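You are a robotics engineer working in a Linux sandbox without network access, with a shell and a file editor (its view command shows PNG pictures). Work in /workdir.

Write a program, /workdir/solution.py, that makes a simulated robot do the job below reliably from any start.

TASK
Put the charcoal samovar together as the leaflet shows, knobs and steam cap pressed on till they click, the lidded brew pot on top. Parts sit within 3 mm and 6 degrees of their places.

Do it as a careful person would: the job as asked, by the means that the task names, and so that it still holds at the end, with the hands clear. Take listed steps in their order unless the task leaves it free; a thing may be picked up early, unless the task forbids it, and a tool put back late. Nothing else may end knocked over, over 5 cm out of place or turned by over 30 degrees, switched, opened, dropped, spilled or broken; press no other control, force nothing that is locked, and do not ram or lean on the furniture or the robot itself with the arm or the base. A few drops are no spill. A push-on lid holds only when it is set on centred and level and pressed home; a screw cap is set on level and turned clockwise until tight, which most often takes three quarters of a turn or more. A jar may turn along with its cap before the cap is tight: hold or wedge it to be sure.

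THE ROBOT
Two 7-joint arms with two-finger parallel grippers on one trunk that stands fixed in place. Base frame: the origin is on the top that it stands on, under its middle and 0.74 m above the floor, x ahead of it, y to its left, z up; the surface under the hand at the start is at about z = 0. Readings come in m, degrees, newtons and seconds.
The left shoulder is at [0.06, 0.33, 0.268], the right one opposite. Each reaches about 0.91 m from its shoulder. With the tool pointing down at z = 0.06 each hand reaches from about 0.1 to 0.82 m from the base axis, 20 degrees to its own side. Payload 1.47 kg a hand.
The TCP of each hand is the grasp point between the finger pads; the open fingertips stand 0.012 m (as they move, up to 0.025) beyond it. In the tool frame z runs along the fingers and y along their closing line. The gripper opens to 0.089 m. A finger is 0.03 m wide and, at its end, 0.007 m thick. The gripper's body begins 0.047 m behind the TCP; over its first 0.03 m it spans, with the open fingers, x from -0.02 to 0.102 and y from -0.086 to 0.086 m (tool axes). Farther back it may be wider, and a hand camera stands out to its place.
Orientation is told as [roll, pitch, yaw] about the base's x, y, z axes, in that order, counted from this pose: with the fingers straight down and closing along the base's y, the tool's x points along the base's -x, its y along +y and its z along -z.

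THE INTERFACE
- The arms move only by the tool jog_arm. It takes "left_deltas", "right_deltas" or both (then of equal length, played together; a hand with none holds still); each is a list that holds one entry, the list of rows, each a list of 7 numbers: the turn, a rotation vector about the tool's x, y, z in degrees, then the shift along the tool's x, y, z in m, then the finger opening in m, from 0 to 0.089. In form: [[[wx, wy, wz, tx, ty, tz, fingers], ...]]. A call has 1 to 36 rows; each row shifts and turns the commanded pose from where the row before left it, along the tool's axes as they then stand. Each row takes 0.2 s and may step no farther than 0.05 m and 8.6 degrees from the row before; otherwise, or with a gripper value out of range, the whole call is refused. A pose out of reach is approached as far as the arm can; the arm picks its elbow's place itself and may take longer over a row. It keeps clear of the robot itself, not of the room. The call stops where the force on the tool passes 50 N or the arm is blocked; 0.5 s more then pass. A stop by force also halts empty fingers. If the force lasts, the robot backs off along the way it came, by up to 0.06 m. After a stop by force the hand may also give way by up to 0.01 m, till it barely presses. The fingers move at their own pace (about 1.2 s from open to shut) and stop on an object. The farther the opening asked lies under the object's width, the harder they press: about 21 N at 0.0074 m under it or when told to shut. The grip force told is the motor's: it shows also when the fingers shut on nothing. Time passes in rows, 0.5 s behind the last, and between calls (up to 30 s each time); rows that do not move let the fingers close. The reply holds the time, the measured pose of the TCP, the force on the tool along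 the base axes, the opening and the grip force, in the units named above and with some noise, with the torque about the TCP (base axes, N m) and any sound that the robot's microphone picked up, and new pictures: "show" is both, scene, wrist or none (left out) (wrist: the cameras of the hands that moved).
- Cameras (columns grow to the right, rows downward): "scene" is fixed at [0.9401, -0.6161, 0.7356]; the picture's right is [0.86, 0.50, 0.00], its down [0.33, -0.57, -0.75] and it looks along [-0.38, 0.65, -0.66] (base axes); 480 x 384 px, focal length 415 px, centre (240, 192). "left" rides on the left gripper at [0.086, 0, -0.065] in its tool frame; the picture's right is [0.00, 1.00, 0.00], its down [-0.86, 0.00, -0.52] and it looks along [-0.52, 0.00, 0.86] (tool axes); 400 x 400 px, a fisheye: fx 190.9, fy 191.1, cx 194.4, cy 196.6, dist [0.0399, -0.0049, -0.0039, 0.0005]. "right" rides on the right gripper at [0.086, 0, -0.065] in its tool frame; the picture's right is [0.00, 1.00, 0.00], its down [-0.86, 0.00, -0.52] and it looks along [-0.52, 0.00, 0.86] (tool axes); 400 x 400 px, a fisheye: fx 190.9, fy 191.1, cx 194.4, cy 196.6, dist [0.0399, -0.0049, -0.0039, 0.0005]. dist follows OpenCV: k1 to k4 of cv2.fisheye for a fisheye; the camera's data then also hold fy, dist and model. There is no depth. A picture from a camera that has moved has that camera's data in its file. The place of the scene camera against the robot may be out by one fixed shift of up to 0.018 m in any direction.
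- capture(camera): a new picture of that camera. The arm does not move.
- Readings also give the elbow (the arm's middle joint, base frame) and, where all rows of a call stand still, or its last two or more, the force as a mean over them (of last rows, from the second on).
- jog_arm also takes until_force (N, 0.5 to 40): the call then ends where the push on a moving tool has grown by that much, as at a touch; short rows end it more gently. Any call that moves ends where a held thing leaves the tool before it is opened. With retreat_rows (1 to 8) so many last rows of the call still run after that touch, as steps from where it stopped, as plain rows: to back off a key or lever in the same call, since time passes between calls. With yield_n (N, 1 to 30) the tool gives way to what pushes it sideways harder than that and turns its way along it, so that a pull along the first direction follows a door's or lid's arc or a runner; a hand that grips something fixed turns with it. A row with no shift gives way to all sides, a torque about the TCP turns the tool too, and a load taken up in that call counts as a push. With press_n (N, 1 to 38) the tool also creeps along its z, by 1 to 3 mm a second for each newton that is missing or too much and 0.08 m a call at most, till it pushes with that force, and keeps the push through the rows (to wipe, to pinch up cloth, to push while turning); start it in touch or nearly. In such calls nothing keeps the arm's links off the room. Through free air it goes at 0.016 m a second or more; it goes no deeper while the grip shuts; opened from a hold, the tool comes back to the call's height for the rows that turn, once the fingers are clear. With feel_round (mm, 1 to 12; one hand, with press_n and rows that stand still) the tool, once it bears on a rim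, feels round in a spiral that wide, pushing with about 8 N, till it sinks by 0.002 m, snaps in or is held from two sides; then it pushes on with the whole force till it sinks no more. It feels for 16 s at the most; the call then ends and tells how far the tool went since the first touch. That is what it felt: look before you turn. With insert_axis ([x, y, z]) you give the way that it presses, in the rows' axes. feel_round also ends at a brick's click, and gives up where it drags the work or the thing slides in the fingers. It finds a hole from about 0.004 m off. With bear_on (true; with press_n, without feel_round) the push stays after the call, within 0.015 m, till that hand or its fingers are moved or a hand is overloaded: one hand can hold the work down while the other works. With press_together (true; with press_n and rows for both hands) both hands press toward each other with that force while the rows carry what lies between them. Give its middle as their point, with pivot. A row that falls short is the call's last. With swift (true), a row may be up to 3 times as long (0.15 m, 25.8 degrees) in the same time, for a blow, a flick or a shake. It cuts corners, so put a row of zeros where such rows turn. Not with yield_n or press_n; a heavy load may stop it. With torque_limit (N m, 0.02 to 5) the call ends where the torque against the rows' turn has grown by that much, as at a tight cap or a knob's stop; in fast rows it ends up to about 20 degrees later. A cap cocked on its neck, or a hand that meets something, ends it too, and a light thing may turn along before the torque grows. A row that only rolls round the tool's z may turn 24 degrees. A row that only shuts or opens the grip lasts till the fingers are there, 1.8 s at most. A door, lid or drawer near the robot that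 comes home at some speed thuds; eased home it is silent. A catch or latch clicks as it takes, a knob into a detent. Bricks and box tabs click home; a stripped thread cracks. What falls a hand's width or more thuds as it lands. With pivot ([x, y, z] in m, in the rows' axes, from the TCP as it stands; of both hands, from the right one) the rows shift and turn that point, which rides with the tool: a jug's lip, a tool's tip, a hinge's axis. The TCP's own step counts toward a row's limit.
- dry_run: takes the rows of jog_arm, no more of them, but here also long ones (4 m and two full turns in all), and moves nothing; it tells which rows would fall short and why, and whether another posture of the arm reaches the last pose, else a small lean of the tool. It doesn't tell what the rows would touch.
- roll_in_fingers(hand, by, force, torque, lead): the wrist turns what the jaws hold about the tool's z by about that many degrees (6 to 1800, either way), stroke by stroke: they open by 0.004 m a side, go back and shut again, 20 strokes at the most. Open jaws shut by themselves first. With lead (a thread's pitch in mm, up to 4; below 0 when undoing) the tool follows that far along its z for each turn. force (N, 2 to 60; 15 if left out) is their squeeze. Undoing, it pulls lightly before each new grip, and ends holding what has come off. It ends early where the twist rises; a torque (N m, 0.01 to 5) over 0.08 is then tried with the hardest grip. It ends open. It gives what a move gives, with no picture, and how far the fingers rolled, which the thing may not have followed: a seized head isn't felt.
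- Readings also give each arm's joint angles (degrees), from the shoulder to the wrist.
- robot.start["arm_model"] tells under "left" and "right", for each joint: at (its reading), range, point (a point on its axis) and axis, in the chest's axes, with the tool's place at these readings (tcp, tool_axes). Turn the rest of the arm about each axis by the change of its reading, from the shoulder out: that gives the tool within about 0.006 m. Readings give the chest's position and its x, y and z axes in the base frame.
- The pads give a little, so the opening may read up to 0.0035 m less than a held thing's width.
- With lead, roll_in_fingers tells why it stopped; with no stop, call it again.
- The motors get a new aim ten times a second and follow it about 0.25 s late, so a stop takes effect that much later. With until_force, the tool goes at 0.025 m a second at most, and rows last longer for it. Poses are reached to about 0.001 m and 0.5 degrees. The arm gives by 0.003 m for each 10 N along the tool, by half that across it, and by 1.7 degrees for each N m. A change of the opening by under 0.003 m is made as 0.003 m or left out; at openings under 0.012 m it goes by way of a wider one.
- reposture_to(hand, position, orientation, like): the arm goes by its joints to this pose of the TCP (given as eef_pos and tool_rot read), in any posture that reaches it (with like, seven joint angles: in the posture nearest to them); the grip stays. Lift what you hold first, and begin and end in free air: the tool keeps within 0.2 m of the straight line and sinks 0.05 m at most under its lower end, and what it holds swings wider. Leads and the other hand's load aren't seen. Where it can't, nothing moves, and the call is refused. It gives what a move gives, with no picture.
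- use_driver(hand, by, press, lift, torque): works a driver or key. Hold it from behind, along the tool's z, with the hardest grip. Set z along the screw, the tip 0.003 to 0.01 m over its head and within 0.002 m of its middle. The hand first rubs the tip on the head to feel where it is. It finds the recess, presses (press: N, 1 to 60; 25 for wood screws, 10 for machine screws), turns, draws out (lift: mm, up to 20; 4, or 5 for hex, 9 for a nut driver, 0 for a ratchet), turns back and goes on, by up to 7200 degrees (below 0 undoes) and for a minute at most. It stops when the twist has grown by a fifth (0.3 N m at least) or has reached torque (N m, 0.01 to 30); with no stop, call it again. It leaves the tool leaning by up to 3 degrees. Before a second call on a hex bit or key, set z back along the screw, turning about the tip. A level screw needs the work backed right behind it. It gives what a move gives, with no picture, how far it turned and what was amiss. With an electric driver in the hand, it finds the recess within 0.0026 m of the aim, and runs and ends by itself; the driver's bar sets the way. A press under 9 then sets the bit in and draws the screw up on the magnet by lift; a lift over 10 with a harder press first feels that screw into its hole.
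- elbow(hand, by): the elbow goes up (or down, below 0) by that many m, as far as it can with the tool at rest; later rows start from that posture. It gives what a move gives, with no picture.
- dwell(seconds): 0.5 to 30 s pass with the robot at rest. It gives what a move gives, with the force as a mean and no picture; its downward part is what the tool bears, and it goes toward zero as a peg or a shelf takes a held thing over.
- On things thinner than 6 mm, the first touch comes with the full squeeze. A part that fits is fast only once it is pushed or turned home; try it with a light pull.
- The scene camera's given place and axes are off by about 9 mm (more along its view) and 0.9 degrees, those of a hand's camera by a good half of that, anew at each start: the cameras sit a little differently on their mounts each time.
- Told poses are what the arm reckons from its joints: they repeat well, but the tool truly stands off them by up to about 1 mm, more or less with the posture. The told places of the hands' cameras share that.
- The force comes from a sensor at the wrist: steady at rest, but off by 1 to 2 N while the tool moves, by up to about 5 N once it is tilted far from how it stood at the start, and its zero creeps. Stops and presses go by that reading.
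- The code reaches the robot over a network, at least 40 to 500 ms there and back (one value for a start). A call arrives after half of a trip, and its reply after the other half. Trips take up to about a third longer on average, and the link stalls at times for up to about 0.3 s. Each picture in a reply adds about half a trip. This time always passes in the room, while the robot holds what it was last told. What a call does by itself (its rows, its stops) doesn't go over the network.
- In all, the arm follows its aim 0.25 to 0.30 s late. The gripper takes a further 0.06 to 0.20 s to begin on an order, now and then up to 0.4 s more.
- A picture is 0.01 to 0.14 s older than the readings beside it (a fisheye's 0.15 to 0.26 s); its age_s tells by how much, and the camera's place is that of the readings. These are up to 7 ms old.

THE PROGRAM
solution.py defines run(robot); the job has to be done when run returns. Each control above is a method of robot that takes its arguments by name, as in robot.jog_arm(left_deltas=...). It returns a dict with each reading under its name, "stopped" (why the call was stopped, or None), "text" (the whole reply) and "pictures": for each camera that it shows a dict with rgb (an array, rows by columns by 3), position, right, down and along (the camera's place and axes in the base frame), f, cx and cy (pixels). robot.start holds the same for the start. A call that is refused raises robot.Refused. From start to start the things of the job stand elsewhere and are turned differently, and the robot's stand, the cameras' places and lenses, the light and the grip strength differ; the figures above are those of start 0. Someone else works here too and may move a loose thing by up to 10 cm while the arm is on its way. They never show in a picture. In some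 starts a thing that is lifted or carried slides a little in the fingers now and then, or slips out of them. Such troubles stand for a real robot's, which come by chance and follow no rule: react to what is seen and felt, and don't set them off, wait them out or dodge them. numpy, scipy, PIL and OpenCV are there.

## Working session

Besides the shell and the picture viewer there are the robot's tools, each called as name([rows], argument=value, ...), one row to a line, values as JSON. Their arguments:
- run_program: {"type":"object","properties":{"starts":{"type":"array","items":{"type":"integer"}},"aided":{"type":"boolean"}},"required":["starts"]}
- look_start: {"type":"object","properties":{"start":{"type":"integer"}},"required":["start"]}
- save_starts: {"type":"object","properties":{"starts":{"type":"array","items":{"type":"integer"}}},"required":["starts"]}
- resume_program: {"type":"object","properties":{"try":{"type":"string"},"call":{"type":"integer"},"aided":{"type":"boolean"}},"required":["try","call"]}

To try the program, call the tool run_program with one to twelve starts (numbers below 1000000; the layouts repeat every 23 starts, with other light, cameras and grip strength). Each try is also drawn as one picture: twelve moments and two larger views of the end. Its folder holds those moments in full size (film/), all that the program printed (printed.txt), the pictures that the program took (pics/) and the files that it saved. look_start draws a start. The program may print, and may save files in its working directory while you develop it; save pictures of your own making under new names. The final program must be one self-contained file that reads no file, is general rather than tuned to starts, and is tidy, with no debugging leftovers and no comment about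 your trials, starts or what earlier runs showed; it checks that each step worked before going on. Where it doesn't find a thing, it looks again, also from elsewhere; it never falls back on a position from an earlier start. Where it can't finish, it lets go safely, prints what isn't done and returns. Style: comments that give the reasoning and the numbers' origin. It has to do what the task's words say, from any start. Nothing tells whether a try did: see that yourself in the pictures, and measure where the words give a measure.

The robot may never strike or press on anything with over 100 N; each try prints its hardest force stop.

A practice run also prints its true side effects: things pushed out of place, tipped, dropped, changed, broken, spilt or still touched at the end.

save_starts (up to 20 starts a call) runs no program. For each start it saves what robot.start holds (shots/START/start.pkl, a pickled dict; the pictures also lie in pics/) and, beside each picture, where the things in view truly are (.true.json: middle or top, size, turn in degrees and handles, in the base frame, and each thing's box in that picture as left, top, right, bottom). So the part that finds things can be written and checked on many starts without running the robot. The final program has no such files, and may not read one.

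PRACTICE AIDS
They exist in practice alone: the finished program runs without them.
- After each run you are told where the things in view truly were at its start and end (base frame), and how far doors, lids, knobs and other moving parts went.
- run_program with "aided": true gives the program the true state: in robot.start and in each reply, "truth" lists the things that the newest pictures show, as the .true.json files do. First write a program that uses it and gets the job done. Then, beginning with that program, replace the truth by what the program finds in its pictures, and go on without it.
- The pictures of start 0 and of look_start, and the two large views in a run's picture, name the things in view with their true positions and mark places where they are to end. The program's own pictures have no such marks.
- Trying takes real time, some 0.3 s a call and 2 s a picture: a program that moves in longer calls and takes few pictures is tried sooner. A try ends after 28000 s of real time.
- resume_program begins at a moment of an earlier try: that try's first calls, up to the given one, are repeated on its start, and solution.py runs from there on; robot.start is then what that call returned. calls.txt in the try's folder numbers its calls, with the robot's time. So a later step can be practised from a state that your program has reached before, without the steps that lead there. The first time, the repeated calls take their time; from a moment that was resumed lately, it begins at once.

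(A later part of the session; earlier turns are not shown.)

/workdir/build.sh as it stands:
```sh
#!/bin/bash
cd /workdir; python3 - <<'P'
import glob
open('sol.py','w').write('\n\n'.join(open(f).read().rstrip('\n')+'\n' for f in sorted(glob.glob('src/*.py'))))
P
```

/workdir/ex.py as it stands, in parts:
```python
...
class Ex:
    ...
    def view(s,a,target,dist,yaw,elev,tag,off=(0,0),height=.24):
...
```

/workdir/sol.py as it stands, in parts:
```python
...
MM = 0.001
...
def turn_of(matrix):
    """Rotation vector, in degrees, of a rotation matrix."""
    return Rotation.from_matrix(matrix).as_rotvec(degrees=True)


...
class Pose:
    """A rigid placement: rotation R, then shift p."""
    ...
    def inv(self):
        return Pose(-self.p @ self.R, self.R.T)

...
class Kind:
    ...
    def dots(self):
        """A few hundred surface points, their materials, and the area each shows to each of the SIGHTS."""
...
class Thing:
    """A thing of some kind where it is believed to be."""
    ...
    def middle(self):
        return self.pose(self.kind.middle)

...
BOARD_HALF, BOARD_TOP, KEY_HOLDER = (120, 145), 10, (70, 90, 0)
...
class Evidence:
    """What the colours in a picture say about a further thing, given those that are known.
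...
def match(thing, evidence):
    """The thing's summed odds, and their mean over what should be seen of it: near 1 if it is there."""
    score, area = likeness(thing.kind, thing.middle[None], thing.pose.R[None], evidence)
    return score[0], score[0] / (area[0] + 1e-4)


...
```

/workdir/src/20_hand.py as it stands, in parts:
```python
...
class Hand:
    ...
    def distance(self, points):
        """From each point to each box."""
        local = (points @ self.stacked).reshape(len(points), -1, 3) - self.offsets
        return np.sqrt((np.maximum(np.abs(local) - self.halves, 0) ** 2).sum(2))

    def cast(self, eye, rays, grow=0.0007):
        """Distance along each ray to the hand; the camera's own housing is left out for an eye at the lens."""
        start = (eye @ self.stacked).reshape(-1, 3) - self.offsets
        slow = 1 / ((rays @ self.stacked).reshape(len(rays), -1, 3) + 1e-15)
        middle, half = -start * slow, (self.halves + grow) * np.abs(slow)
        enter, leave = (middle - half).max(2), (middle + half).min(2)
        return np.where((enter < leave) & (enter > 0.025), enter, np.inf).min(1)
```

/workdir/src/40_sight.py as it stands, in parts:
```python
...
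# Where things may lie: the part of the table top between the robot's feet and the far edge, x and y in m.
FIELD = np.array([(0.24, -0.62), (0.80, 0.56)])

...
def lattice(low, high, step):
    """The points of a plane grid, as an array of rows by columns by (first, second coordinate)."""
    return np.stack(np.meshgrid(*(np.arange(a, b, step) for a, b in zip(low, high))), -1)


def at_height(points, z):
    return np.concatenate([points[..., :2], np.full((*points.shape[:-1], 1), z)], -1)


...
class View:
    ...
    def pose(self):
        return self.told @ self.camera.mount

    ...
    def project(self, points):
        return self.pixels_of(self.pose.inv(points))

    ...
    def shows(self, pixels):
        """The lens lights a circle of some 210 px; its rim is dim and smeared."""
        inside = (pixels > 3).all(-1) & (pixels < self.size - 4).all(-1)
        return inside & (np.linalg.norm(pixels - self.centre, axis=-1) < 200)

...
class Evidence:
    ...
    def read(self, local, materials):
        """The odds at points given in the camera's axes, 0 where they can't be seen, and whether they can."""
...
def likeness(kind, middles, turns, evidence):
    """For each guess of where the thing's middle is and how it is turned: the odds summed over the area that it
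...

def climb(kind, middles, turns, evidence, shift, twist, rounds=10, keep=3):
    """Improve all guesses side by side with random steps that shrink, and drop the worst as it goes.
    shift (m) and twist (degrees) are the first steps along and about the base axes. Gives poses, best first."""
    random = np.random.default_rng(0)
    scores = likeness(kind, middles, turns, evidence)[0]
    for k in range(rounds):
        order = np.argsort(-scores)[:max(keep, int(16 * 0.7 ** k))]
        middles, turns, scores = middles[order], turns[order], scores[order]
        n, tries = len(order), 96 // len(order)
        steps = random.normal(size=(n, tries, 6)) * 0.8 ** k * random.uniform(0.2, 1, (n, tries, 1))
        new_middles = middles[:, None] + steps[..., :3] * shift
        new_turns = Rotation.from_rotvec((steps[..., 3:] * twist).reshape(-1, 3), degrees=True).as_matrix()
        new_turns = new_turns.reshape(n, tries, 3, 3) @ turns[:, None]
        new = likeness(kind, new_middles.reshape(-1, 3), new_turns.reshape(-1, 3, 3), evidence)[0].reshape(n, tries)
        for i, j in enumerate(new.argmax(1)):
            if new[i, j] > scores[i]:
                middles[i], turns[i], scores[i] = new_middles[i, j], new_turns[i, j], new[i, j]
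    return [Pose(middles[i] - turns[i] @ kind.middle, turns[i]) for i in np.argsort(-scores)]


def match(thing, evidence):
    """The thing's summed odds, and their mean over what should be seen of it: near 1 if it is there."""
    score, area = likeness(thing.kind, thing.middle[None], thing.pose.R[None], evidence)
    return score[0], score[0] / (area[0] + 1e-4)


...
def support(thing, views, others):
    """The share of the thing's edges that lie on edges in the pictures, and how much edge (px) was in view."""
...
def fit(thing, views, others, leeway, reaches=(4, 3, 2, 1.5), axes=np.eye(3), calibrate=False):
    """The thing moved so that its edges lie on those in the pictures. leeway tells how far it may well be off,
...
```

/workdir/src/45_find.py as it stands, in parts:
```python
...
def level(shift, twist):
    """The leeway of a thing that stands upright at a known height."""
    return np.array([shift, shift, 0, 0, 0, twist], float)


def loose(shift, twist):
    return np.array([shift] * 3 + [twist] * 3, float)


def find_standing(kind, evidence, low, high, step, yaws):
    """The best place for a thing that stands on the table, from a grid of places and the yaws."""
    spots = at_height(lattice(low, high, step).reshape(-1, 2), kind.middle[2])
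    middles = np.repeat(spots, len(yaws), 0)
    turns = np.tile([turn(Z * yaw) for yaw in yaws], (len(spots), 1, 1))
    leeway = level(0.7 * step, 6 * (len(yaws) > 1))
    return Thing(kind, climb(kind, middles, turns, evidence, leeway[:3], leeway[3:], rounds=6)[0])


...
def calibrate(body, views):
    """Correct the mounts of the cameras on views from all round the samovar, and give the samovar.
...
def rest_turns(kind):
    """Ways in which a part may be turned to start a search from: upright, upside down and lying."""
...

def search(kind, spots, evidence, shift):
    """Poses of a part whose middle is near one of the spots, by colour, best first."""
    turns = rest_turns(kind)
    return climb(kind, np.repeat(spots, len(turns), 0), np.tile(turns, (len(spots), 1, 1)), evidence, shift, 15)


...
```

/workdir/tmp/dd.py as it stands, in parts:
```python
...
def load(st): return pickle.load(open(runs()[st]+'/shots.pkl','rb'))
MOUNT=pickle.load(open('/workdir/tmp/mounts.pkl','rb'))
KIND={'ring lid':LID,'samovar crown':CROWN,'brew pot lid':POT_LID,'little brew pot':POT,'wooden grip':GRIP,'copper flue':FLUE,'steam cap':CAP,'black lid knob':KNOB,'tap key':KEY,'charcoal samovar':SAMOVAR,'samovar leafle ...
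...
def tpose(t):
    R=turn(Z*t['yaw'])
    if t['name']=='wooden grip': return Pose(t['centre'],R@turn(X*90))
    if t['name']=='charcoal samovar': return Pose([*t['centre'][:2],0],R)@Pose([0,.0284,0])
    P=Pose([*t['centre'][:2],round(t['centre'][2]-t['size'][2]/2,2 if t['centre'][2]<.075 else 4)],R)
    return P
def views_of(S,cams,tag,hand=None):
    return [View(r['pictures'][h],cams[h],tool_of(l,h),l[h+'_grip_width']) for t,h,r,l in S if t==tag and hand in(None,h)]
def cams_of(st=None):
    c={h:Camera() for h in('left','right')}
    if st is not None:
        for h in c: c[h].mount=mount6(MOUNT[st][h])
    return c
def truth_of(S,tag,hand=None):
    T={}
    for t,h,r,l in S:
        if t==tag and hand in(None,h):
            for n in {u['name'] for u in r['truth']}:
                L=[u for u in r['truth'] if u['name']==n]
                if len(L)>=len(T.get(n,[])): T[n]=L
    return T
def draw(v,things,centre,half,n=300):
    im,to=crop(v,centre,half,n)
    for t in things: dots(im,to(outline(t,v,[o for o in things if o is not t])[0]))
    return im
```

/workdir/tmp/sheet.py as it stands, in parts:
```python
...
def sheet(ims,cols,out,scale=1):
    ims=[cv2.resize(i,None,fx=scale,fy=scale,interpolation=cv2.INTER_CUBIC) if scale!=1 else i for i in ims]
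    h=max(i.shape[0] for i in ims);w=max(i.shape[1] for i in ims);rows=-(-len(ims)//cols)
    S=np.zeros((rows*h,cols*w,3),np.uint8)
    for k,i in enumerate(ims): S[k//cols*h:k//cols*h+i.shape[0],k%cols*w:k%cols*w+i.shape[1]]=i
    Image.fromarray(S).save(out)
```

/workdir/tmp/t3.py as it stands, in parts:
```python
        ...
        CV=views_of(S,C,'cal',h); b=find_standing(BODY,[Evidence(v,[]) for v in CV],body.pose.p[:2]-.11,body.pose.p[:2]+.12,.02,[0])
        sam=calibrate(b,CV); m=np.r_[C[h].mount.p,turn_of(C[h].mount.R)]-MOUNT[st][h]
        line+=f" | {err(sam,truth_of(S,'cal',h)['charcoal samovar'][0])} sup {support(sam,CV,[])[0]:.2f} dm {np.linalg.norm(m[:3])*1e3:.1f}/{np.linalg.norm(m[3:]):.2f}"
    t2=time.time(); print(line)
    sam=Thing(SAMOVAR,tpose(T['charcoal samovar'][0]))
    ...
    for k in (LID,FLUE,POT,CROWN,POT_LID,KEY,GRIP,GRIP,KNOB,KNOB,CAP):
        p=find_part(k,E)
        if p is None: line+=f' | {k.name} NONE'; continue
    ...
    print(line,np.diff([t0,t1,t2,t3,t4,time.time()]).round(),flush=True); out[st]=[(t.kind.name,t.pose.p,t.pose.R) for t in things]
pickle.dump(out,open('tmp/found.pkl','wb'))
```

```bash
cd /workdir; sed -i 's/reshape(len(rays), -1, 3)/reshape(-1, *self.halves.shape)/; s/reshape(len(points), -1, 3)/reshape(-1, *self.halves.shape)/' src/20_hand.py; ./build.sh; ./py tmp/t3.py
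```

```text
16 body 2.2mm/ 0.65 | 1.3mm/-0.7 sup 0.66 dm 0.9/0.38 | 1.2mm/0.2 sup 0.69 dm 1.9/0.51
   leaf 3.8mm/0.3 pol 1.2mm/-0.0 dry 1.9mm/-1.0 | g lid 12 0.81 t20/0 | flue 4 0.67 | w pot 2 0.61 | crown 8 0.70 t43/0 | t lid 3 0.88 | p key 2 0.65 |  grip 4 0.68 |  grip 2 0.66 |  knob 417 0.93 t95/180 |  knob 444 0.81 t88/180 | m cap 2 0.73 t73/0 [ 2.  4.  3.  3. 11.]
21 body 6.0mm/ 0.75 | 1.4mm/-0.3 sup 0.74 dm 1.4/0.86 | 0.5mm/0.6 sup 0.65 dm 0.8/0.22
   leaf 5.5mm/0.1 pol 0.2mm/0.5 dry 2.1mm/-0.2 | g lid 7 0.76 t46/0 | flue 3 0.62 | w pot 4 0.76 | crown 202 0.83 t81/17 | t lid 3 0.90 | p key 639 0.85 t153/0 |  grip 1 0.72 |  grip 269 0.84 t25/0 |  knob 272 0.92 |  knob 303 0.88 t96/0 | m cap 584 0.88 t30/96 [2. 4. 3. 3. 9.]
0 body 6.7mm/ 0.78 | 1.2mm/-0.4 sup 0.69 dm 1.6/0.75 | 1.1mm/0.3 sup 0.71 dm 0.4/0.10
   leaf 5.5mm/0.5 pol 1.3mm/0.6 dry 1.3mm/-0.9 | g lid 903 0.29 t163/0 | flue 9 0.54 | w pot 4 0.71 | crown 161 0.84 t78/0 | t lid 2 0.90 | p key 694 0.96 t97/0 |  grip 315 0.85 t26/0 |  grip 367 0.83 t47/0 |  knob 336 0.92 |  knob 350 0.90 | m cap 658 0.97 t22/0 [2. 4. 2. 3. 9.]
1 body 4.6mm/ 0.85 | 0.9mm/0.3 sup 0.73 dm 0.3/0.15 | 4.4mm/0.2 sup 0.43 dm 4.0/2.32
   leaf 8.4mm/-1.3 pol 51.5mm/178.2 dry 0.4mm/-0.2 | g lid 6 0.90 | flue NONE | w pot 449 0.57 t105/0 | crown 8 0.68 t120/0 | t lid 1 0.90 | p key 590 0.79 t74/0 |  grip 355 0.70 |  grip 374 0.58 |  knob 443 0.93 |  knob 430 0.52 | m cap 814 0.85 t31/0 [2. 4. 3. 3. 9.]
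13 body 5.6mm/ 0.78 | 1.1mm/-1.6 sup 0.69 dm 1.7/1.09 | 2.1mm/-0.5 sup 0.69 dm 2.8/0.11
   leaf 1.8mm/-0.4 pol 2.3mm/-0.3 dry 2.0mm/-1.6 | g lid 17 0.90 t30/0 | flue 4 0.71 | w pot 172 0.49 t115/0 | crown 6 0.70 t100/24 | t lid 4 0.89 | p key 4 0.85 |  grip 4 0.81 |  grip 330 0.87 t34/0 |  knob 420 0.37 t84/0 |  knob 417 0.91 t90/0 | m cap 5 0.84 t23/0 [ 2.  4.  3.  2. 10.]
15 body 8.6mm/ 0.80 | 0.9mm/-0.0 sup 0.67 dm 1.8/1.28 | 5.2mm/-2.7 sup 0.29 dm 2.4/0.66
   leaf 5.3mm/-0.5 pol 4.0mm/-1.4 dry 0.5mm/-0.2 | g lid 15 0.52 t42/10 | flue 7 0.53 | w pot 1 0.75 | crown 255 0.79 t63/22 | t lid 4 0.79 | p key 630 0.76 t114/0 |  grip 464 0.81 |  grip 465 0.56 |  knob 209 0.93 t76/0 |  knob 232 0.89 t84/0 | m cap 657 0.82 t68/0 [2. 4. 2. 3. 9.]
19 body 8.3mm/ 0.82 | 0.8mm/-1.4 sup 0.72 dm 1.4/1.05 | 0.2mm/-0.4 sup 0.74 dm 0.1/0.05
   leaf 31.0mm/1.9 pol 0.5mm/-0.4 dry 0.6mm/-1.3 | g lid 18 0.80 t24/0 | flue 143 0.64 t62/84 | w pot 4 0.79 | crown 4 0.88 | t lid 4 0.86 | p key 1 0.83 |  grip 391 0.90 |  grip 417 0.89 |  knob 470 0.94 |  knob 452 0.93 t93/0 | m cap 2 0.74 [2. 4. 2. 2. 8.]
2 body 3.9mm/ 0.84 | 1.8mm/-1.1 sup 0.72 dm 0.8/0.37 | 1.0mm/-0.3 sup 0.74 dm 0.7/0.42
   leaf 6.2mm/0.2 pol 1.6mm/0.1 dry 0.7mm/-0.5 | g lid 4 0.94 | flue 231 0.46 | w pot 2 0.79 | crown 4 0.84 | t lid 523 0.53 t124/33 | p key 527 0.90 t98/67 |  grip 336 0.83 |  grip 3 0.81 |  knob 338 0.93 |  knob 333 0.93 t80/0 | m cap 2 0.75 [2. 4. 2. 3. 8.]
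3 body 4.0mm/ 0.79 | 0.7mm/-1.5 sup 0.73 dm 0.7/0.36 | 0.5mm/-0.7 sup 0.73 dm 0.7/0.34
   leaf 4.4mm/0.5 pol 1.7mm/-0.4 dry 1.1mm/-1.0 | g lid 6 0.93 | flue 2 0.71 | w pot 370 0.48 t131/0 | crown 8 0.71 t86/0 | t lid 4 0.91 | p key 3 0.47 |  grip 304 0.74 |  grip 2 0.77 |  knob 216 0.91 |  knob 212 0.90 t83/0 | m cap 4 0.72 t3/180 [2. 4. 2. 3. 9.]
5 body 9.6mm/ 0.66 | 0.6mm/-0.9 sup 0.68 dm 1.4/0.80 | 1.4mm/-0.8 sup 0.72 dm 1.3/0.69
   leaf 2.8mm/0.7 pol 0.8mm/-0.5 dry 0.3mm/-0.8 | g lid 9 0.85 t28/0 | flue 2 0.61 | w pot 3 0.63 t175/0 | crown 4 0.85 | t lid 3 0.87 | p key 244 0.57 t80/0 |  grip 320 0.81 t24/0 |  grip 2 0.77 |  knob 301 0.94 t177/0 |  knob 344 0.94 t21/0 | m cap 651 0.88 t68/0 [2. 4. 2. 3. 9.]
7 body 8.5mm/ 0.76 | 1.5mm/-0.0 sup 0.68 dm 0.3/0.07 | 0.3mm/-0.1 sup 0.63 dm 1.1/0.23
   leaf 2.8mm/-0.6 pol 1.1mm/-0.3 dry 0.7mm/-0.1 | g lid 16 0.87 t151/11 | flue 6 0.55 | w pot 1 0.70 | crown 12 0.70 t98/0 | t lid 1 0.92 | p key 651 0.82 |  grip 440 0.88 t5/81 |  grip 440 0.40 |  knob 151 0.94 t81/0 |  knob 180 0.73 t115/0 | m cap 293 0.94 t63/0 [2. 4. 2. 3. 9.]
8 body 4.4mm/ 0.82 | 0.9mm/-0.4 sup 0.72 dm 0.3/0.07 | 2.6mm/-0.3 sup 0.71 dm 2.8/0.11
   leaf 5.8mm/0.1 pol 2.0mm/-0.7 dry 2.1mm/-0.2 | g lid 912 0.63 t162/13 | flue 4 0.49 | w pot 7 0.53 t173/0 | crown 128 0.92 t108/0 | t lid 225 0.64 t165/37 | p key 513 0.96 t103/0 |  grip 319 0.83 |  grip 429 0.81 |  knob 214 0.93 t85/0 |  knob 219 0.92 t84/0 | m cap 496 0.93 t74/0 [ 2.  5.  3.  3. 10.]
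```

```bash
cd /workdir; cat > tmp/t4.py <<'E'
from dd import *
F=pickle.load(open('tmp/found.pkl','rb')); KN={k.name:k for k in KIND.values()}
for st in map(int,sys.argv[1:]):
    S=load(st); C=cams_of(st); V=views_of(S,C,'survey'); T=truth_of(S,'survey')
    th=[Thing(KN[n],Pose(p,R)) for n,p,R in F[st]]; E=[Evidence(v,th[:2]) for v in V]
    for p in th[4:]:
        u=min([u for n in T if KIND.get(n) is p.kind for u in T[n]],key=lambda u:np.linalg.norm(u['centre']-p.middle))
        q=Thing(p.kind,tpose(u)); print(st,p.kind.name,p.middle*1e3,np.array(match(p,E))*[1e3,1],'truth',u['centre'],u['tilt'],np.array(match(q,E))*[1e3,1])
E
./py tmp/t4.py 0 13 8
```

```text
0 ring lid [ 811.98 -572.78   28.87] [6.59 0.3 ] truth [0.46, 0.259, 0.026] 0 [451.28   0.92]
0 flue [ 604.86 -314.75   61.02] [94.38  0.54] truth [0.606, -0.314, 0.07] 0 [100.25   0.63]
0 brew pot [672.55 241.32  35.76] [142.67   0.7 ] truth [0.67, 0.244, 0.036] 0 [156.58   0.76]
0 crown [453.87 237.18  19.44] [122.25   0.83] truth [0.554, 0.363, 0.027] 0 [132.95   0.89]
0 pot lid [664.28 375.41  24.1 ] [47.96  0.79] truth [0.663, 0.377, 0.023] 0 [53.79  0.9 ]
0 tap key [454.04 289.76  28.66] [52.17  0.96] truth [0.574, -0.394, 0.037] 0 [11.14  0.38]
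0 wooden grip [ 617.92 -568.58   43.69] [21.11  0.86] truth [0.564, -0.259, 0.019] 0 [38.42  0.79]
0 wooden grip [ 522.56 -623.11    5.07] [14.83  0.82] truth [0.564, -0.259, 0.019] 0 [38.42  0.79]
0 lid knob [ 750.3  -546.53    7.16] [10.46  0.91] truth [0.705, -0.214, 0.009] 81 [4.97 0.3 ]
0 lid knob [ 698.96 -563.31   34.41] [10.35  0.9 ] truth [0.705, -0.214, 0.009] 81 [4.97 0.3 ]
0 steam cap [423.39 269.12  24.45] [18.88  0.96] truth [0.611, -0.362, 0.019] 0 [3.95 0.23]
13 ring lid [503.32 290.2    9.6 ] [395.23   0.9 ] truth [0.505, 0.293, 0.026] 0 [476.42   0.95]
13 flue [ 396.52 -310.99   66.99] [112.89   0.63] truth [0.398, -0.312, 0.07] 0 [103.25   0.6 ]
13 brew pot [265.34 101.63  33.54] [37.17  0.47] truth [0.417, 0.183, 0.036] 0 [118.02   0.71]
13 crown [386.88 351.88  22.27] [76.64  0.69] truth [0.389, 0.346, 0.024] 24 [77.45  0.64]
13 pot lid [656.61 324.14  24.41] [44.06  0.76] truth [0.656, 0.328, 0.023] 0 [50.28  0.89]
13 tap key [ 639.3 -324.1   34.2] [12.51  0.52] truth [0.637, -0.324, 0.037] 0 [15.52  0.67]
13 wooden grip [ 698.93 -293.39    6.18] [23.55  0.64] truth [0.696, -0.294, 0.009] 0 [22.92  0.62]
13 wooden grip [ 811.03 -601.36   44.13] [1.65 0.84] truth [0.696, -0.294, 0.009] 0 [22.92  0.62]
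13 lid knob [ 772.98 -564.81   19.36] [1.82 0.36] truth [0.554, -0.206, 0.021] 0 [7.23 0.3 ]
13 lid knob [ 751.5  -572.22    2.08] [6.29 0.91] truth [0.554, -0.206, 0.021] 0 [7.23 0.3 ]
13 steam cap [ 624.72 -239.71   16.09] [11.64  0.6 ] truth [0.621, -0.24, 0.019] 0 [12.19  0.64]
8 ring lid [ 816.53 -595.62   15.81] [9.22 0.55] truth [0.404, 0.218, 0.025] 13 [296.17   0.74]
8 flue [ 681.26 -220.8    66.57] [80.69  0.51] truth [0.682, -0.222, 0.07] 0 [92.61  0.57]
8 brew pot [633.82 191.1   42.68] [94.62  0.52] truth [0.635, 0.192, 0.036] 0 [128.71   0.72]
8 crown [432.77 228.24  34.84] [138.96   0.91] truth [0.442, 0.356, 0.027] 0 [106.73   0.88]
8 pot lid [420.19 548.58  25.18] [21.95  0.64] truth [0.599, 0.412, 0.018] 37 [18.64  0.32]
8 tap key [380.12 236.    18.4 ] [35.23  0.95] truth [0.401, -0.276, 0.037] 0 [20.12  0.66]
8 wooden grip [ 611.69 -562.86   49.03] [21.54  0.8 ] truth [0.494, -0.268, 0.019] 9 [36.34  0.78]
8 wooden grip [ 754.09 -608.73   33.24] [3.2 0.9] truth [0.494, -0.268, 0.019] 9 [36.34  0.78]
8 lid knob [ 745.64 -547.67    9.41] [10.97  0.93] truth [0.636, -0.364, 0.021] 0 [5.83 0.32]
8 lid knob [ 699.71 -573.1    21.92] [10.07  0.93] truth [0.636, -0.364, 0.021] 0 [5.83 0.32]
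8 steam cap [439.19 188.36  25.36] [17.8   0.95] truth [0.638, -0.266, 0.019] 0 [12.57  0.67]
```

```bash
cd /workdir; cat > tmp/t5.py <<'E'
from dd import *
ims=[]
for st,name in((0,'steam cap'),(13,'black lid knob'),(8,'black lid knob'),(0,'tap key')):
    S=load(st); C=cams_of(st); V=views_of(S,C,'survey','right'); T=truth_of(S,'survey'); u=T[name][0]; q=Thing(KIND[name],tpose(u))
    for v in V: ims.append(draw(v,[q],q.middle,.035,250))
    print([round(match(q,[Evidence(v,[],q.middle,.05)])[1],2) for v in V])
sheet(ims,6,'tmp/a.png')
E
./py tmp/t5.py
```

```text
[np.float64(0.5), np.float64(0.47), np.float64(0.45), np.float64(0.27), np.float64(-0.91), np.float64(0.19)]
[np.float64(0.25), np.float64(0.18), np.float64(0.17), np.float64(0.26), np.float64(0.36), np.float64(0.42)]
[np.float64(0.49), np.float64(0.38), np.float64(0.33), np.float64(0.43), np.float64(0.47), np.float64(0.47)]
[np.float64(0.53), np.float64(0.6), np.float64(0.58), np.float64(-0.04), np.float64(0.28), np.float64(0.1)]
```

View /workdir/tmp/a.png

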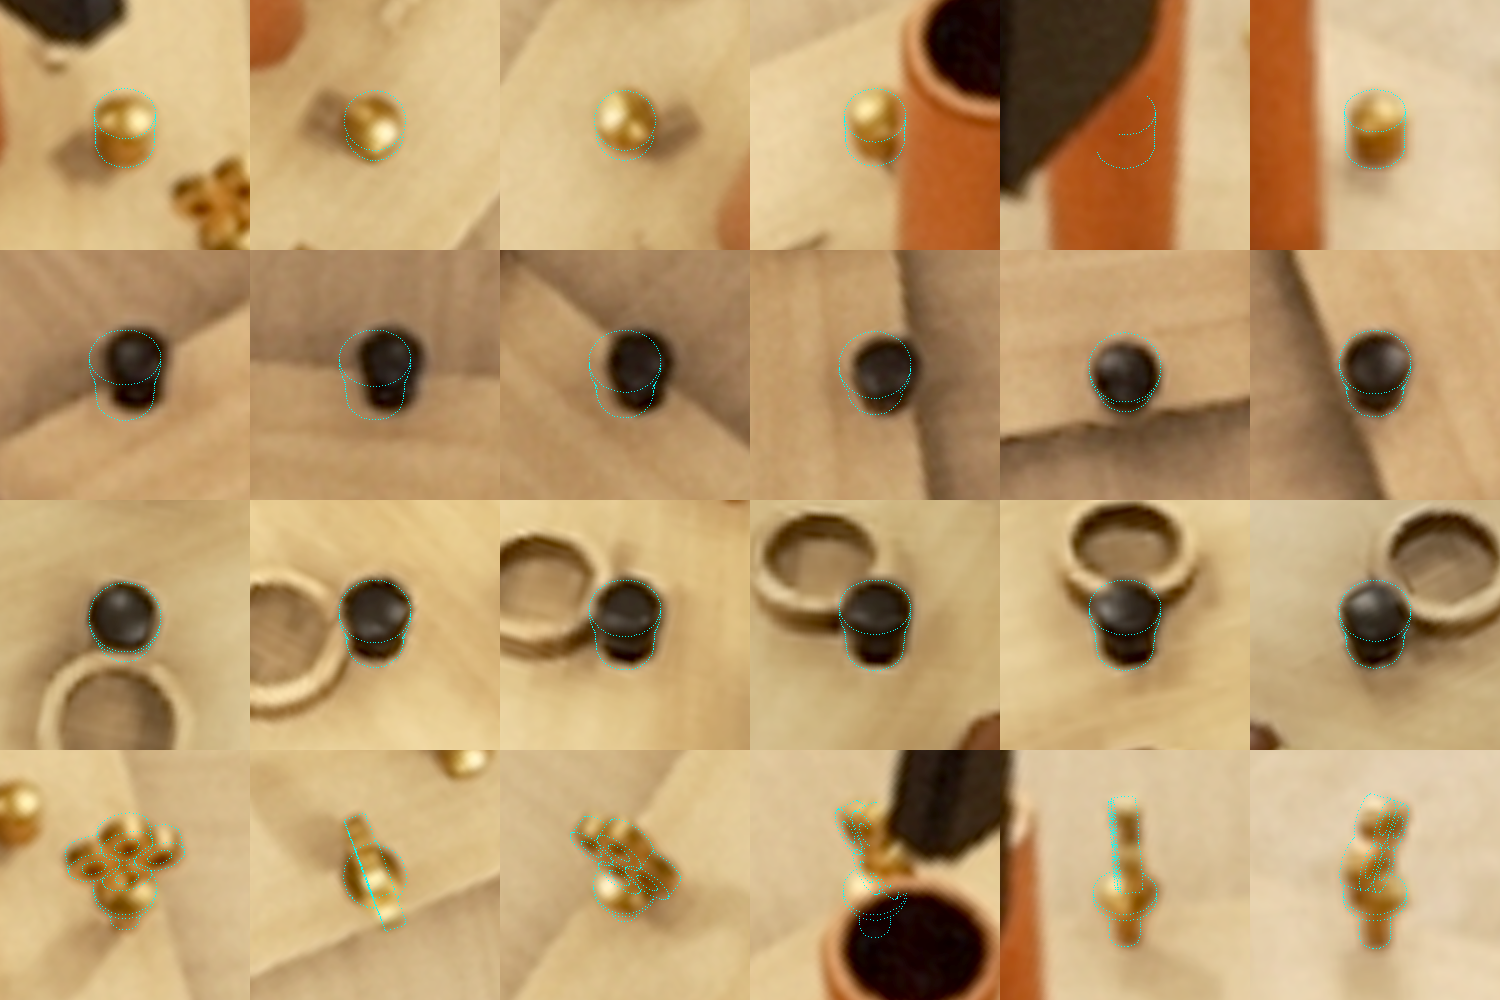

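```bash
cd /workdir; python3 - <<'E'
s=open('src/40_sight.py').read()
a=s.index('def climb('); b=s.index('def match(')
s=s[:a]+'''def climb(kind, middles, turns, evidence, leeway, ground=None, rounds=9, keep=4):
    """Improve all guesses side by side by a pattern search whose steps shrink from the leeway, dropping the worst
    as it goes. With a ground, each guess is let down onto it. Gives things, the best first."""

    def moved(steps):
        n, tries = steps.shape[:2]
        R = Rotation.from_rotvec(steps[..., 3:].reshape(-1, 3), degrees=True).as_matrix() @ np.repeat(turns, tries, 0)
        p = (middles[:, None] + steps[..., :3]).reshape(-1, 3)
        if ground:
            points = (kind.dots[0] - kind.middle) @ R.transpose(0, 2, 1) + p[:, None]
            p[:, 2] += (ground(points) - points[..., 2]).max(1)
        return p.reshape(n, tries, 3), R.reshape(n, tries, 3, 3), likeness(kind, p, R, evidence)[0].reshape(n, tries)

    middles, turns, scores = (a[:, 0] for a in moved(np.zeros((len(middles), 1, 6))))
    axes = np.diag(leeway)[(leeway > 0) & ((np.arange(6) != 2) | (ground is None))]
    for k in range(rounds):
        order = np.argsort(-scores)[:max(keep, int(20 * 0.65 ** k))]
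        middles, turns, scores = middles[order], turns[order], scores[order]
        steps = axes * 0.78 ** k
        probes = moved(np.tile(np.vstack([steps, -steps]), (len(order), 1, 1)))
        ahead, behind = np.split(probes[2], 2, 1)
        bend = np.maximum(2 * scores[:, None] - ahead - behind, 0.5 * abs(ahead - behind) + 1e-12)
        leap = moved(((0.5 * (ahead - behind) / bend) @ steps)[:, None] * np.array([0.5, 1])[:, None])
        options = [np.concatenate([a[:, None], b, c], 1) for a, b, c in zip((middles, turns, scores), probes, leap)]
        middles, turns, scores = (a[np.arange(len(order)), options[2].argmax(1)] for a in options)
    return [Thing(kind, Pose(middles[i] - turns[i] @ kind.middle, turns[i])) for i in np.argsort(-scores)]


'''+s[b:]
s=s.replace("FIELD = np.array([(0.24, -0.62), (0.80, 0.56)])","FIELD = np.array([(0.25, -0.58), (0.78, 0.52)])")
open('src/40_sight.py','w').write(s)
s=open('src/45_find.py').read()
s=s.replace('''    leeway = level(0.7 * step, 6 * (len(yaws) > 1))
    return Thing(kind, climb(kind, middles, turns, evidence, leeway[:3], leeway[3:], rounds=6)[0])''','''    return climb(kind, middles, turns, evidence, level(0.6 * step, 6 * (len(yaws) > 1)), rounds=6, keep=1)[0]''')
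a=s.index('def search(')
s=s[:a]+'''def search(kind, spot, evidence, shift, ground):
    """The ways in which a part may lie near the spot, by colour, the best first."""
    turns = rest_turns(kind)
    spots = spot + shift * np.array([(0, 0, 0), X, Y, -X, -Y])
    return climb(kind, np.repeat(spots, len(turns), 0), np.tile(turns, (len(spots), 1, 1)), evidence,
                 loose(shift, 14), ground)


def sightings(kind, evidence, count):
    """The places where most pictures agree on the part's colour, at the heights where its middle can be."""
    cell, found = 0.004, []
    material = np.bincount(kind.dots[1], kind.dots[2].sum(0)).argmax()
    standing = kind.high[2] - kind.middle[2]
    for z in {round(floor + height, 2) for floor in (0, BOARD_TOP * MM) for height in (min(kind.high[1], standing), standing)}:
        points = at_height(lattice(*FIELD, cell), z)
        odds, seen = np.sum([e.read(e.pose.inv(points).astype(np.float32), material) for e in evidence], 0)
        votes = ndimage.gaussian_filter((odds + 0.5 * seen) / (seen + 3), 0.5 * min(kind.high[1], 0.025) / cell)
        peaks = (votes == ndimage.maximum_filter(votes, 7)) & (votes > 0)
        found += zip(votes[peaks], points[peaks])
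    spots = []
    for _, point in sorted(found, key=lambda f: -f[0]):
        if len(spots) < count and all(np.linalg.norm((point - other)[:2]) > 0.015 for other in spots):
            spots.append(point)
    return spots


def find_part(kind, evidence, others, ground):
    """The part at the best of its sightings, or None."""
    best, most = None, 0
    for spot in sightings(kind, evidence, 4):
        near = [e for e in evidence if e.view.shows(e.view.project(spot))]
        part = search(kind, spot, near, 0.002 + 0.2 * kind.radius, ground)[0]
        score, share = match(part, near)
        if score > most and share > 0.1:
            best, most = part, score
    return best and fit(best, [e.view for e in evidence], others, loose(0.003, 8), (3, 2, 1.5))


def ground_of(boards):
    """The height of the table or board under points."""

    def ground(points):
        height = np.zeros(points.shape[:-1])
        for board in boards:
            local = abs(board.pose.inv(points))
            height[(local[..., 0] < BOARD_HALF[0] * MM) & (local[..., 1] < BOARD_HALF[1] * MM)] = BOARD_TOP * MM
        return height

    return ground
'''
open('src/45_find.py','w').write(s)
s=open('tmp/t3.py').read()
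s=s.replace("sam=calibrate(b,CV);","sam=calibrate(b,CV); sam=fit(sam,CV+views_of(S,C,'survey',h),[],level(.003,2),(4,3,2,2,1.5,1.5),calibrate=True);")
s=s.replace("find_part(k,E)","find_part(k,E,things,ground_of(B))")
s=s.replace("pickle.dump(out,","pickle.dump(MM2,open('tmp/mounts2.pkl','wb')); pickle.dump(out,").replace("out={}","out={}; MM2={}").replace("    t2=time.time();","    MM2[st]={h:np.r_[C[h].mount.p,turn_of(C[h].mount.R)] for h in C}; t2=time.time();")
open('tmp/t3.py','w').write(s)
E
./build.sh; ./py tmp/t3.py
```

```text
16 body 2.3mm/ 0.65 | 1.3mm/-0.6 sup 0.66 dm 0.8/0.32 | 1.2mm/-0.2 sup 0.69 dm 0.9/0.08
   leaf 2.3mm/-0.1 pol 0.6mm/-0.5 dry 1.8mm/-0.9 | g lid 1 0.95 | flue 1 0.68 | w pot 4 0.70 | crown 1 0.87 | t lid 2 0.87 | p key 2 0.67 |  grip 1 0.66 |  grip 2 0.63 |  knob 526 0.76 t53/180 |  knob 2 0.53 | m cap 2 0.76 [ 2.  7.  3.  3. 12.]
21 body 9.5mm/ 0.74 | 1.5mm/0.4 sup 0.74 dm 1.0/0.36 | 0.6mm/0.3 sup 0.65 dm 0.2/0.23
   leaf 4.9mm/-0.1 pol 0.2mm/0.3 dry 1.5mm/0.4 | g lid 1 0.95 | flue 1 0.64 | w pot 403 0.43 t132/0 | crown 2 0.85 | t lid 1 0.91 | p key 1 0.75 |  grip 1 0.70 |  grip 1 0.59 |  knob 272 0.93 t71/0 |  knob 810 0.37 t118/0 | m cap 2 0.53 t12/96 [ 2.  6.  3.  3. 11.]
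0 body 5.8mm/ 0.77 | 1.3mm/0.2 sup 0.68 dm 1.0/0.36 | 1.0mm/0.2 sup 0.70 dm 0.6/0.16
   leaf 3.4mm/0.2 pol 1.4mm/0.4 dry 1.0mm/-0.2 | g lid 1 0.93 | flue 1 0.65 | w pot 1 0.77 | crown 1 0.90 | t lid 2 0.91 | p key 1 0.45 |  grip 1 0.80 |  grip 1 0.77 |  knob 596 0.77 t134/81 |  knob 335 0.91 t8/81 | m cap 2 0.49 [ 2.  7.  3.  3. 11.]
1 body 4.7mm/ 0.84 | 0.9mm/0.5 sup 0.72 dm 0.7/0.26 | 4.3mm/1.0 sup 0.42 dm 4.2/1.85
   leaf 8.4mm/-1.9 pol 50.5mm/178.7 dry 0.3mm/0.1 | g lid 1 0.95 | flue 6 0.16 | w pot 2 0.81 | crown 1 0.90 | t lid 2 0.90 | p key 3 0.04 |  grip 2 0.19 |  grip 4 0.26 t33/0 |  knob 474 0.74 t109/0 |  knob 613 0.64 t133/0 | m cap 412 0.35 t81/0 [ 2.  7.  3.  3. 11.]
13 body 5.2mm/ 0.77 | 1.0mm/-0.5 sup 0.69 dm 0.5/0.16 | 1.3mm/0.1 sup 0.69 dm 0.6/0.62
   leaf 3.3mm/-0.0 pol 2.5mm/0.3 dry 1.7mm/-0.4 | g lid 2 0.95 | flue 2 0.73 | w pot 1 0.74 | crown 1 0.84 | t lid 1 0.94 | p key 4 0.78 |  grip 3 0.78 |  grip 4 0.78 |  knob 499 0.70 t35/0 |  knob 5 0.50 | m cap 3 0.84 [ 2.  6.  3.  3. 12.]
15 body 8.9mm/ 0.79 | 0.9mm/0.1 sup 0.67 dm 2.1/1.46 | 4.8mm/-2.3 sup 0.29 dm 1.7/0.64
   leaf 4.9mm/-0.6 pol 3.3mm/-1.1 dry 0.5mm/-0.1 | g lid 2 0.87 | flue 4 0.55 | w pot 1 0.79 | crown 1 0.80 | t lid 1 0.86 | p key 0 0.49 |  grip 4 0.47 |  grip 3 0.43 t1/117 |  knob 766 0.88 t56/0 |  knob 213 0.93 t65/0 | m cap 6 0.49 [ 2.  7.  2.  3. 12.]
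19 body 8.2mm/ 0.83 | 0.8mm/-0.4 sup 0.72 dm 0.5/0.19 | 0.2mm/-0.4 sup 0.74 dm 0.4/0.18
   leaf 3.7mm/0.3 pol 0.3mm/-0.4 dry 0.8mm/-0.3 | g lid 1 0.90 | flue 2 0.50 | w pot 1 0.80 | crown 2 0.92 | t lid 1 0.91 | p key 1 0.85 |  grip 1 0.78 |  grip 1 0.78 |  knob 0 0.75 |  knob 466 0.88 | m cap 1 0.78 [ 2.  7.  3.  3. 11.]
2 body 3.9mm/ 0.84 | 1.8mm/-0.4 sup 0.72 dm 0.6/0.34 | 1.0mm/-0.4 sup 0.73 dm 0.6/0.37
   leaf 4.3mm/-0.2 pol 1.4mm/-0.0 dry 1.3mm/0.3 | g lid 2 0.94 | flue 1 0.77 | w pot 1 0.80 | crown 2 0.86 | t lid 579 0.52 t112/33 | p key 3 0.85 |  grip 2 0.78 |  grip 2 0.74 |  knob 3 0.52 |  knob 3 0.47 | m cap 2 0.71 [ 2.  7.  3.  3. 10.]
3 body 3.9mm/ 0.80 | 0.7mm/-0.4 sup 0.73 dm 1.3/0.77 | 0.5mm/-0.4 sup 0.73 dm 1.8/0.75
   leaf 2.3mm/-0.1 pol 1.5mm/-0.0 dry 0.6mm/0.1 | g lid 1 0.95 | flue 1 0.76 | w pot 365 0.42 t133/0 | crown 1 0.92 | t lid 1 0.92 | p key 2 0.53 |  grip 2 0.74 |  grip 2 0.76 |  knob 626 0.62 t58/0 |  knob 3 0.44 t168/0 | m cap 4 0.65 t13/180 [ 2.  7.  2.  3. 12.]
5 body 8.3mm/ 0.65 | 0.6mm/-0.4 sup 0.67 dm 0.7/0.29 | 1.5mm/-0.4 sup 0.72 dm 0.6/0.33
   leaf 2.1mm/0.4 pol 0.9mm/-0.1 dry 0.3mm/-0.3 | g lid 1 0.90 | flue 1 0.67 | w pot 2 0.68 | crown 1 0.89 | t lid 1 0.89 | p key 1 0.79 |  grip 1 0.74 |  grip 1 0.74 |  knob 1 0.54 |  knob 341 0.92 | m cap 1 0.81 [ 2.  7.  3.  2. 11.]
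7 body 8.8mm/ 0.76 | 1.5mm/0.3 sup 0.68 dm 0.7/0.48 | 0.4mm/0.1 sup 0.63 dm 0.8/0.30
   leaf 2.3mm/-0.5 pol 0.5mm/-0.1 dry 0.9mm/0.3 | g lid 2 0.92 | flue 1 0.54 | w pot 0 0.71 | crown 2 0.93 | t lid 2 0.92 | p key 1 0.78 |  grip 1 0.63 t2/81 |  grip 2 0.47 t2/154 |  knob 561 0.70 t88/0 |  knob 151 0.85 t78/0 | m cap 2 0.67 [ 2.  7.  3.  3. 12.]
8 body 2.6mm/ 0.80 | 0.9mm/-0.4 sup 0.72 dm 0.9/0.31 | 0.5mm/-0.5 sup 0.70 dm 1.5/0.21
   leaf 13.0mm/-3.4 pol 0.8mm/-0.5 dry 1.4mm/-0.2 | g lid 1 0.93 | flue 1 0.63 | w pot 365 0.39 t120/0 | crown 2 0.91 | t lid 1 0.87 | p key 1 0.67 |  grip 1 0.80 |  grip 2 0.82 t23/78 |  knob 3 0.50 |  knob 216 0.92 | m cap 2 0.79 [ 2.  7.  3.  3. 11.]
```

```bash
cd /workdir
cat > tmp/t4.py <<'E'
from dd import *
F=pickle.load(open('tmp/found.pkl','rb')); KN={k.name:k for k in KIND.values()}; MOUNT.update(pickle.load(open('tmp/mounts2.pkl','rb'))); ims=[]; good={}
for st in F:
    if st in(1,15): continue
    S=load(st); C=cams_of(st); V=views_of(S,C,'survey'); T=truth_of(S,'survey')
    th=[Thing(KN[n],Pose(p,R)) for n,p,R in F[st]]; E=[Evidence(v,th[:2]) for v in V]
    for p in th[4:]:
        u=min([u for n in T if KIND.get(n) is p.kind for u in T[n]],key=lambda u:np.linalg.norm(u['centre']-p.middle))
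        s=support(p,V,[o for o in th if o is not p]); n=sum(match(p,[e])[0]!=0 for e in E)
        if np.linalg.norm(u['centre']-p.middle)>.02:
            print(st,p.kind.name,p.middle*1e3,np.array(match(p,E))*[1e3,1],np.array(s),n)
            v=max(E,key=lambda e:match(p,[e])[0]).view; ims.append(draw(v,[p],p.middle,.12,250))
        else: good.setdefault(p.kind.name,[]).append((round(float(s[0]),2),int(n)))
print(good); sheet(ims,6,'tmp/a.png')
E
./py tmp/t4.py
```

```text
16 lid knob [577.38 301.33  21.13] [16.6   0.65] [  0.18 263.26] 7
21 brew pot [265.54 105.85  31.84] [45.05  0.43] [  0.29 800.72] 8
21 lid knob [ 747.61 -570.22   10.21] [9.21 0.93] [  0.08 177.04] 5
21 lid knob [410.42 522.93  11.96] [4.74 0.36] [  0.46 220.08] 5
0 lid knob [554.85 363.    20.73] [16.21  0.63] [  0.14 264.76] 6
0 lid knob [ 744.4  -546.27   10.49] [10.31  0.91] [  0.21 205.47] 5
13 lid knob [507.19 290.86  21.15] [5.95 0.24] [  0.17 157.66] 7
19 lid knob [ 742.79 -517.92    8.97] [11.58  0.88] [  0.2  238.56] 6
2 pot lid [308.18   8.88  15.31] [27.54  0.52] [  0.32 784.16] 12
3 brew pot [293.42 112.33  30.64] [44.11  0.42] [  0.3  689.41] 7
3 lid knob [495.38 293.76  20.4 ] [13.    0.51] [  0.18 239.75] 7
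5 lid knob [ 752.27 -518.48   11.26] [11.49  0.92] [  0.1  212.69] 5
7 lid knob [551.17 316.62  19.31] [15.75  0.64] [  0.18 273.05] 7
7 lid knob [ 742.95 -570.57    8.41] [9.03 0.86] [  0.24 188.65] 5
8 brew pot [279.5  108.49  28.94] [38.45  0.39] [  0.3  890.95] 8
8 lid knob [ 745.95 -550.1    10.02] [10.81  0.92] [  0.18 217.88] 5
{'ring lid': [(0.63, 11), (0.72, 10), (0.68, 7), (0.67, 7), (0.75, 8), (0.75, 6), (0.74, 9), (0.65, 7), (0.63, 8), (0.67, 8)], 'flue': [(0.8, 6), (0.56, 6), (0.68, 6), (0.79, 7), (0.62, 8), (0.79, 7), (0.72, 6), (0.75, 9), (0.64, 5), (0.79, 5)], 'brew pot': [(0.61, 10), (0.78, 6), (0.74, 7), (0.81, 6), (0.79, 6), (0.73, 6), (0.72, 7)], 'crown': [(0.48, 7), (0.61, 7), (0.65, 6), (0.63, 7), (0.67, 6), (0.67, 6), (0.67, 7), (0.56, 6), (0.58, 7), (0.62, 7)], 'pot lid': [(0.76, 6), (0.91, 5), (0.87, 6), (0.87, 6), (0.89, 6), (0.87, 7), (0.87, 6), (0.88, 7), (0.78, 6)], 'tap key': [(0.65, 6), (0.56, 7), (0.68, 6), (0.66, 6), (0.67, 7), (0.64, 6), (0.75, 5), (0.71, 6), (0.49, 4), (0.67, 7)], 'wooden grip': [(0.76, 7), (0.74, 6), (0.65, 6), (0.69, 5), (0.78, 7), (0.79, 7), (0.75, 7), (0.64, 6), (0.79, 6), (0.79, 6), (0.82, 6), (0.82, 7), (0.82, 6), (0.79, 6), (0.82, 7), (0.78, 7), (0.62, 7), (0.7, 7), (0.8, 7), (0.67, 8)], 'lid knob': [(0.66, 7), (0.82, 7), (0.81, 7), (0.87, 6), (0.88, 6), (0.64, 6), (0.74, 8), (0.81, 7)], 'steam cap': [(0.66, 7), (0.57, 8), (0.64, 6), (0.66, 6), (0.6, 6), (0.7, 7), (0.59, 6), (0.73, 7), (0.71, 6), (0.66, 6)]}
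```

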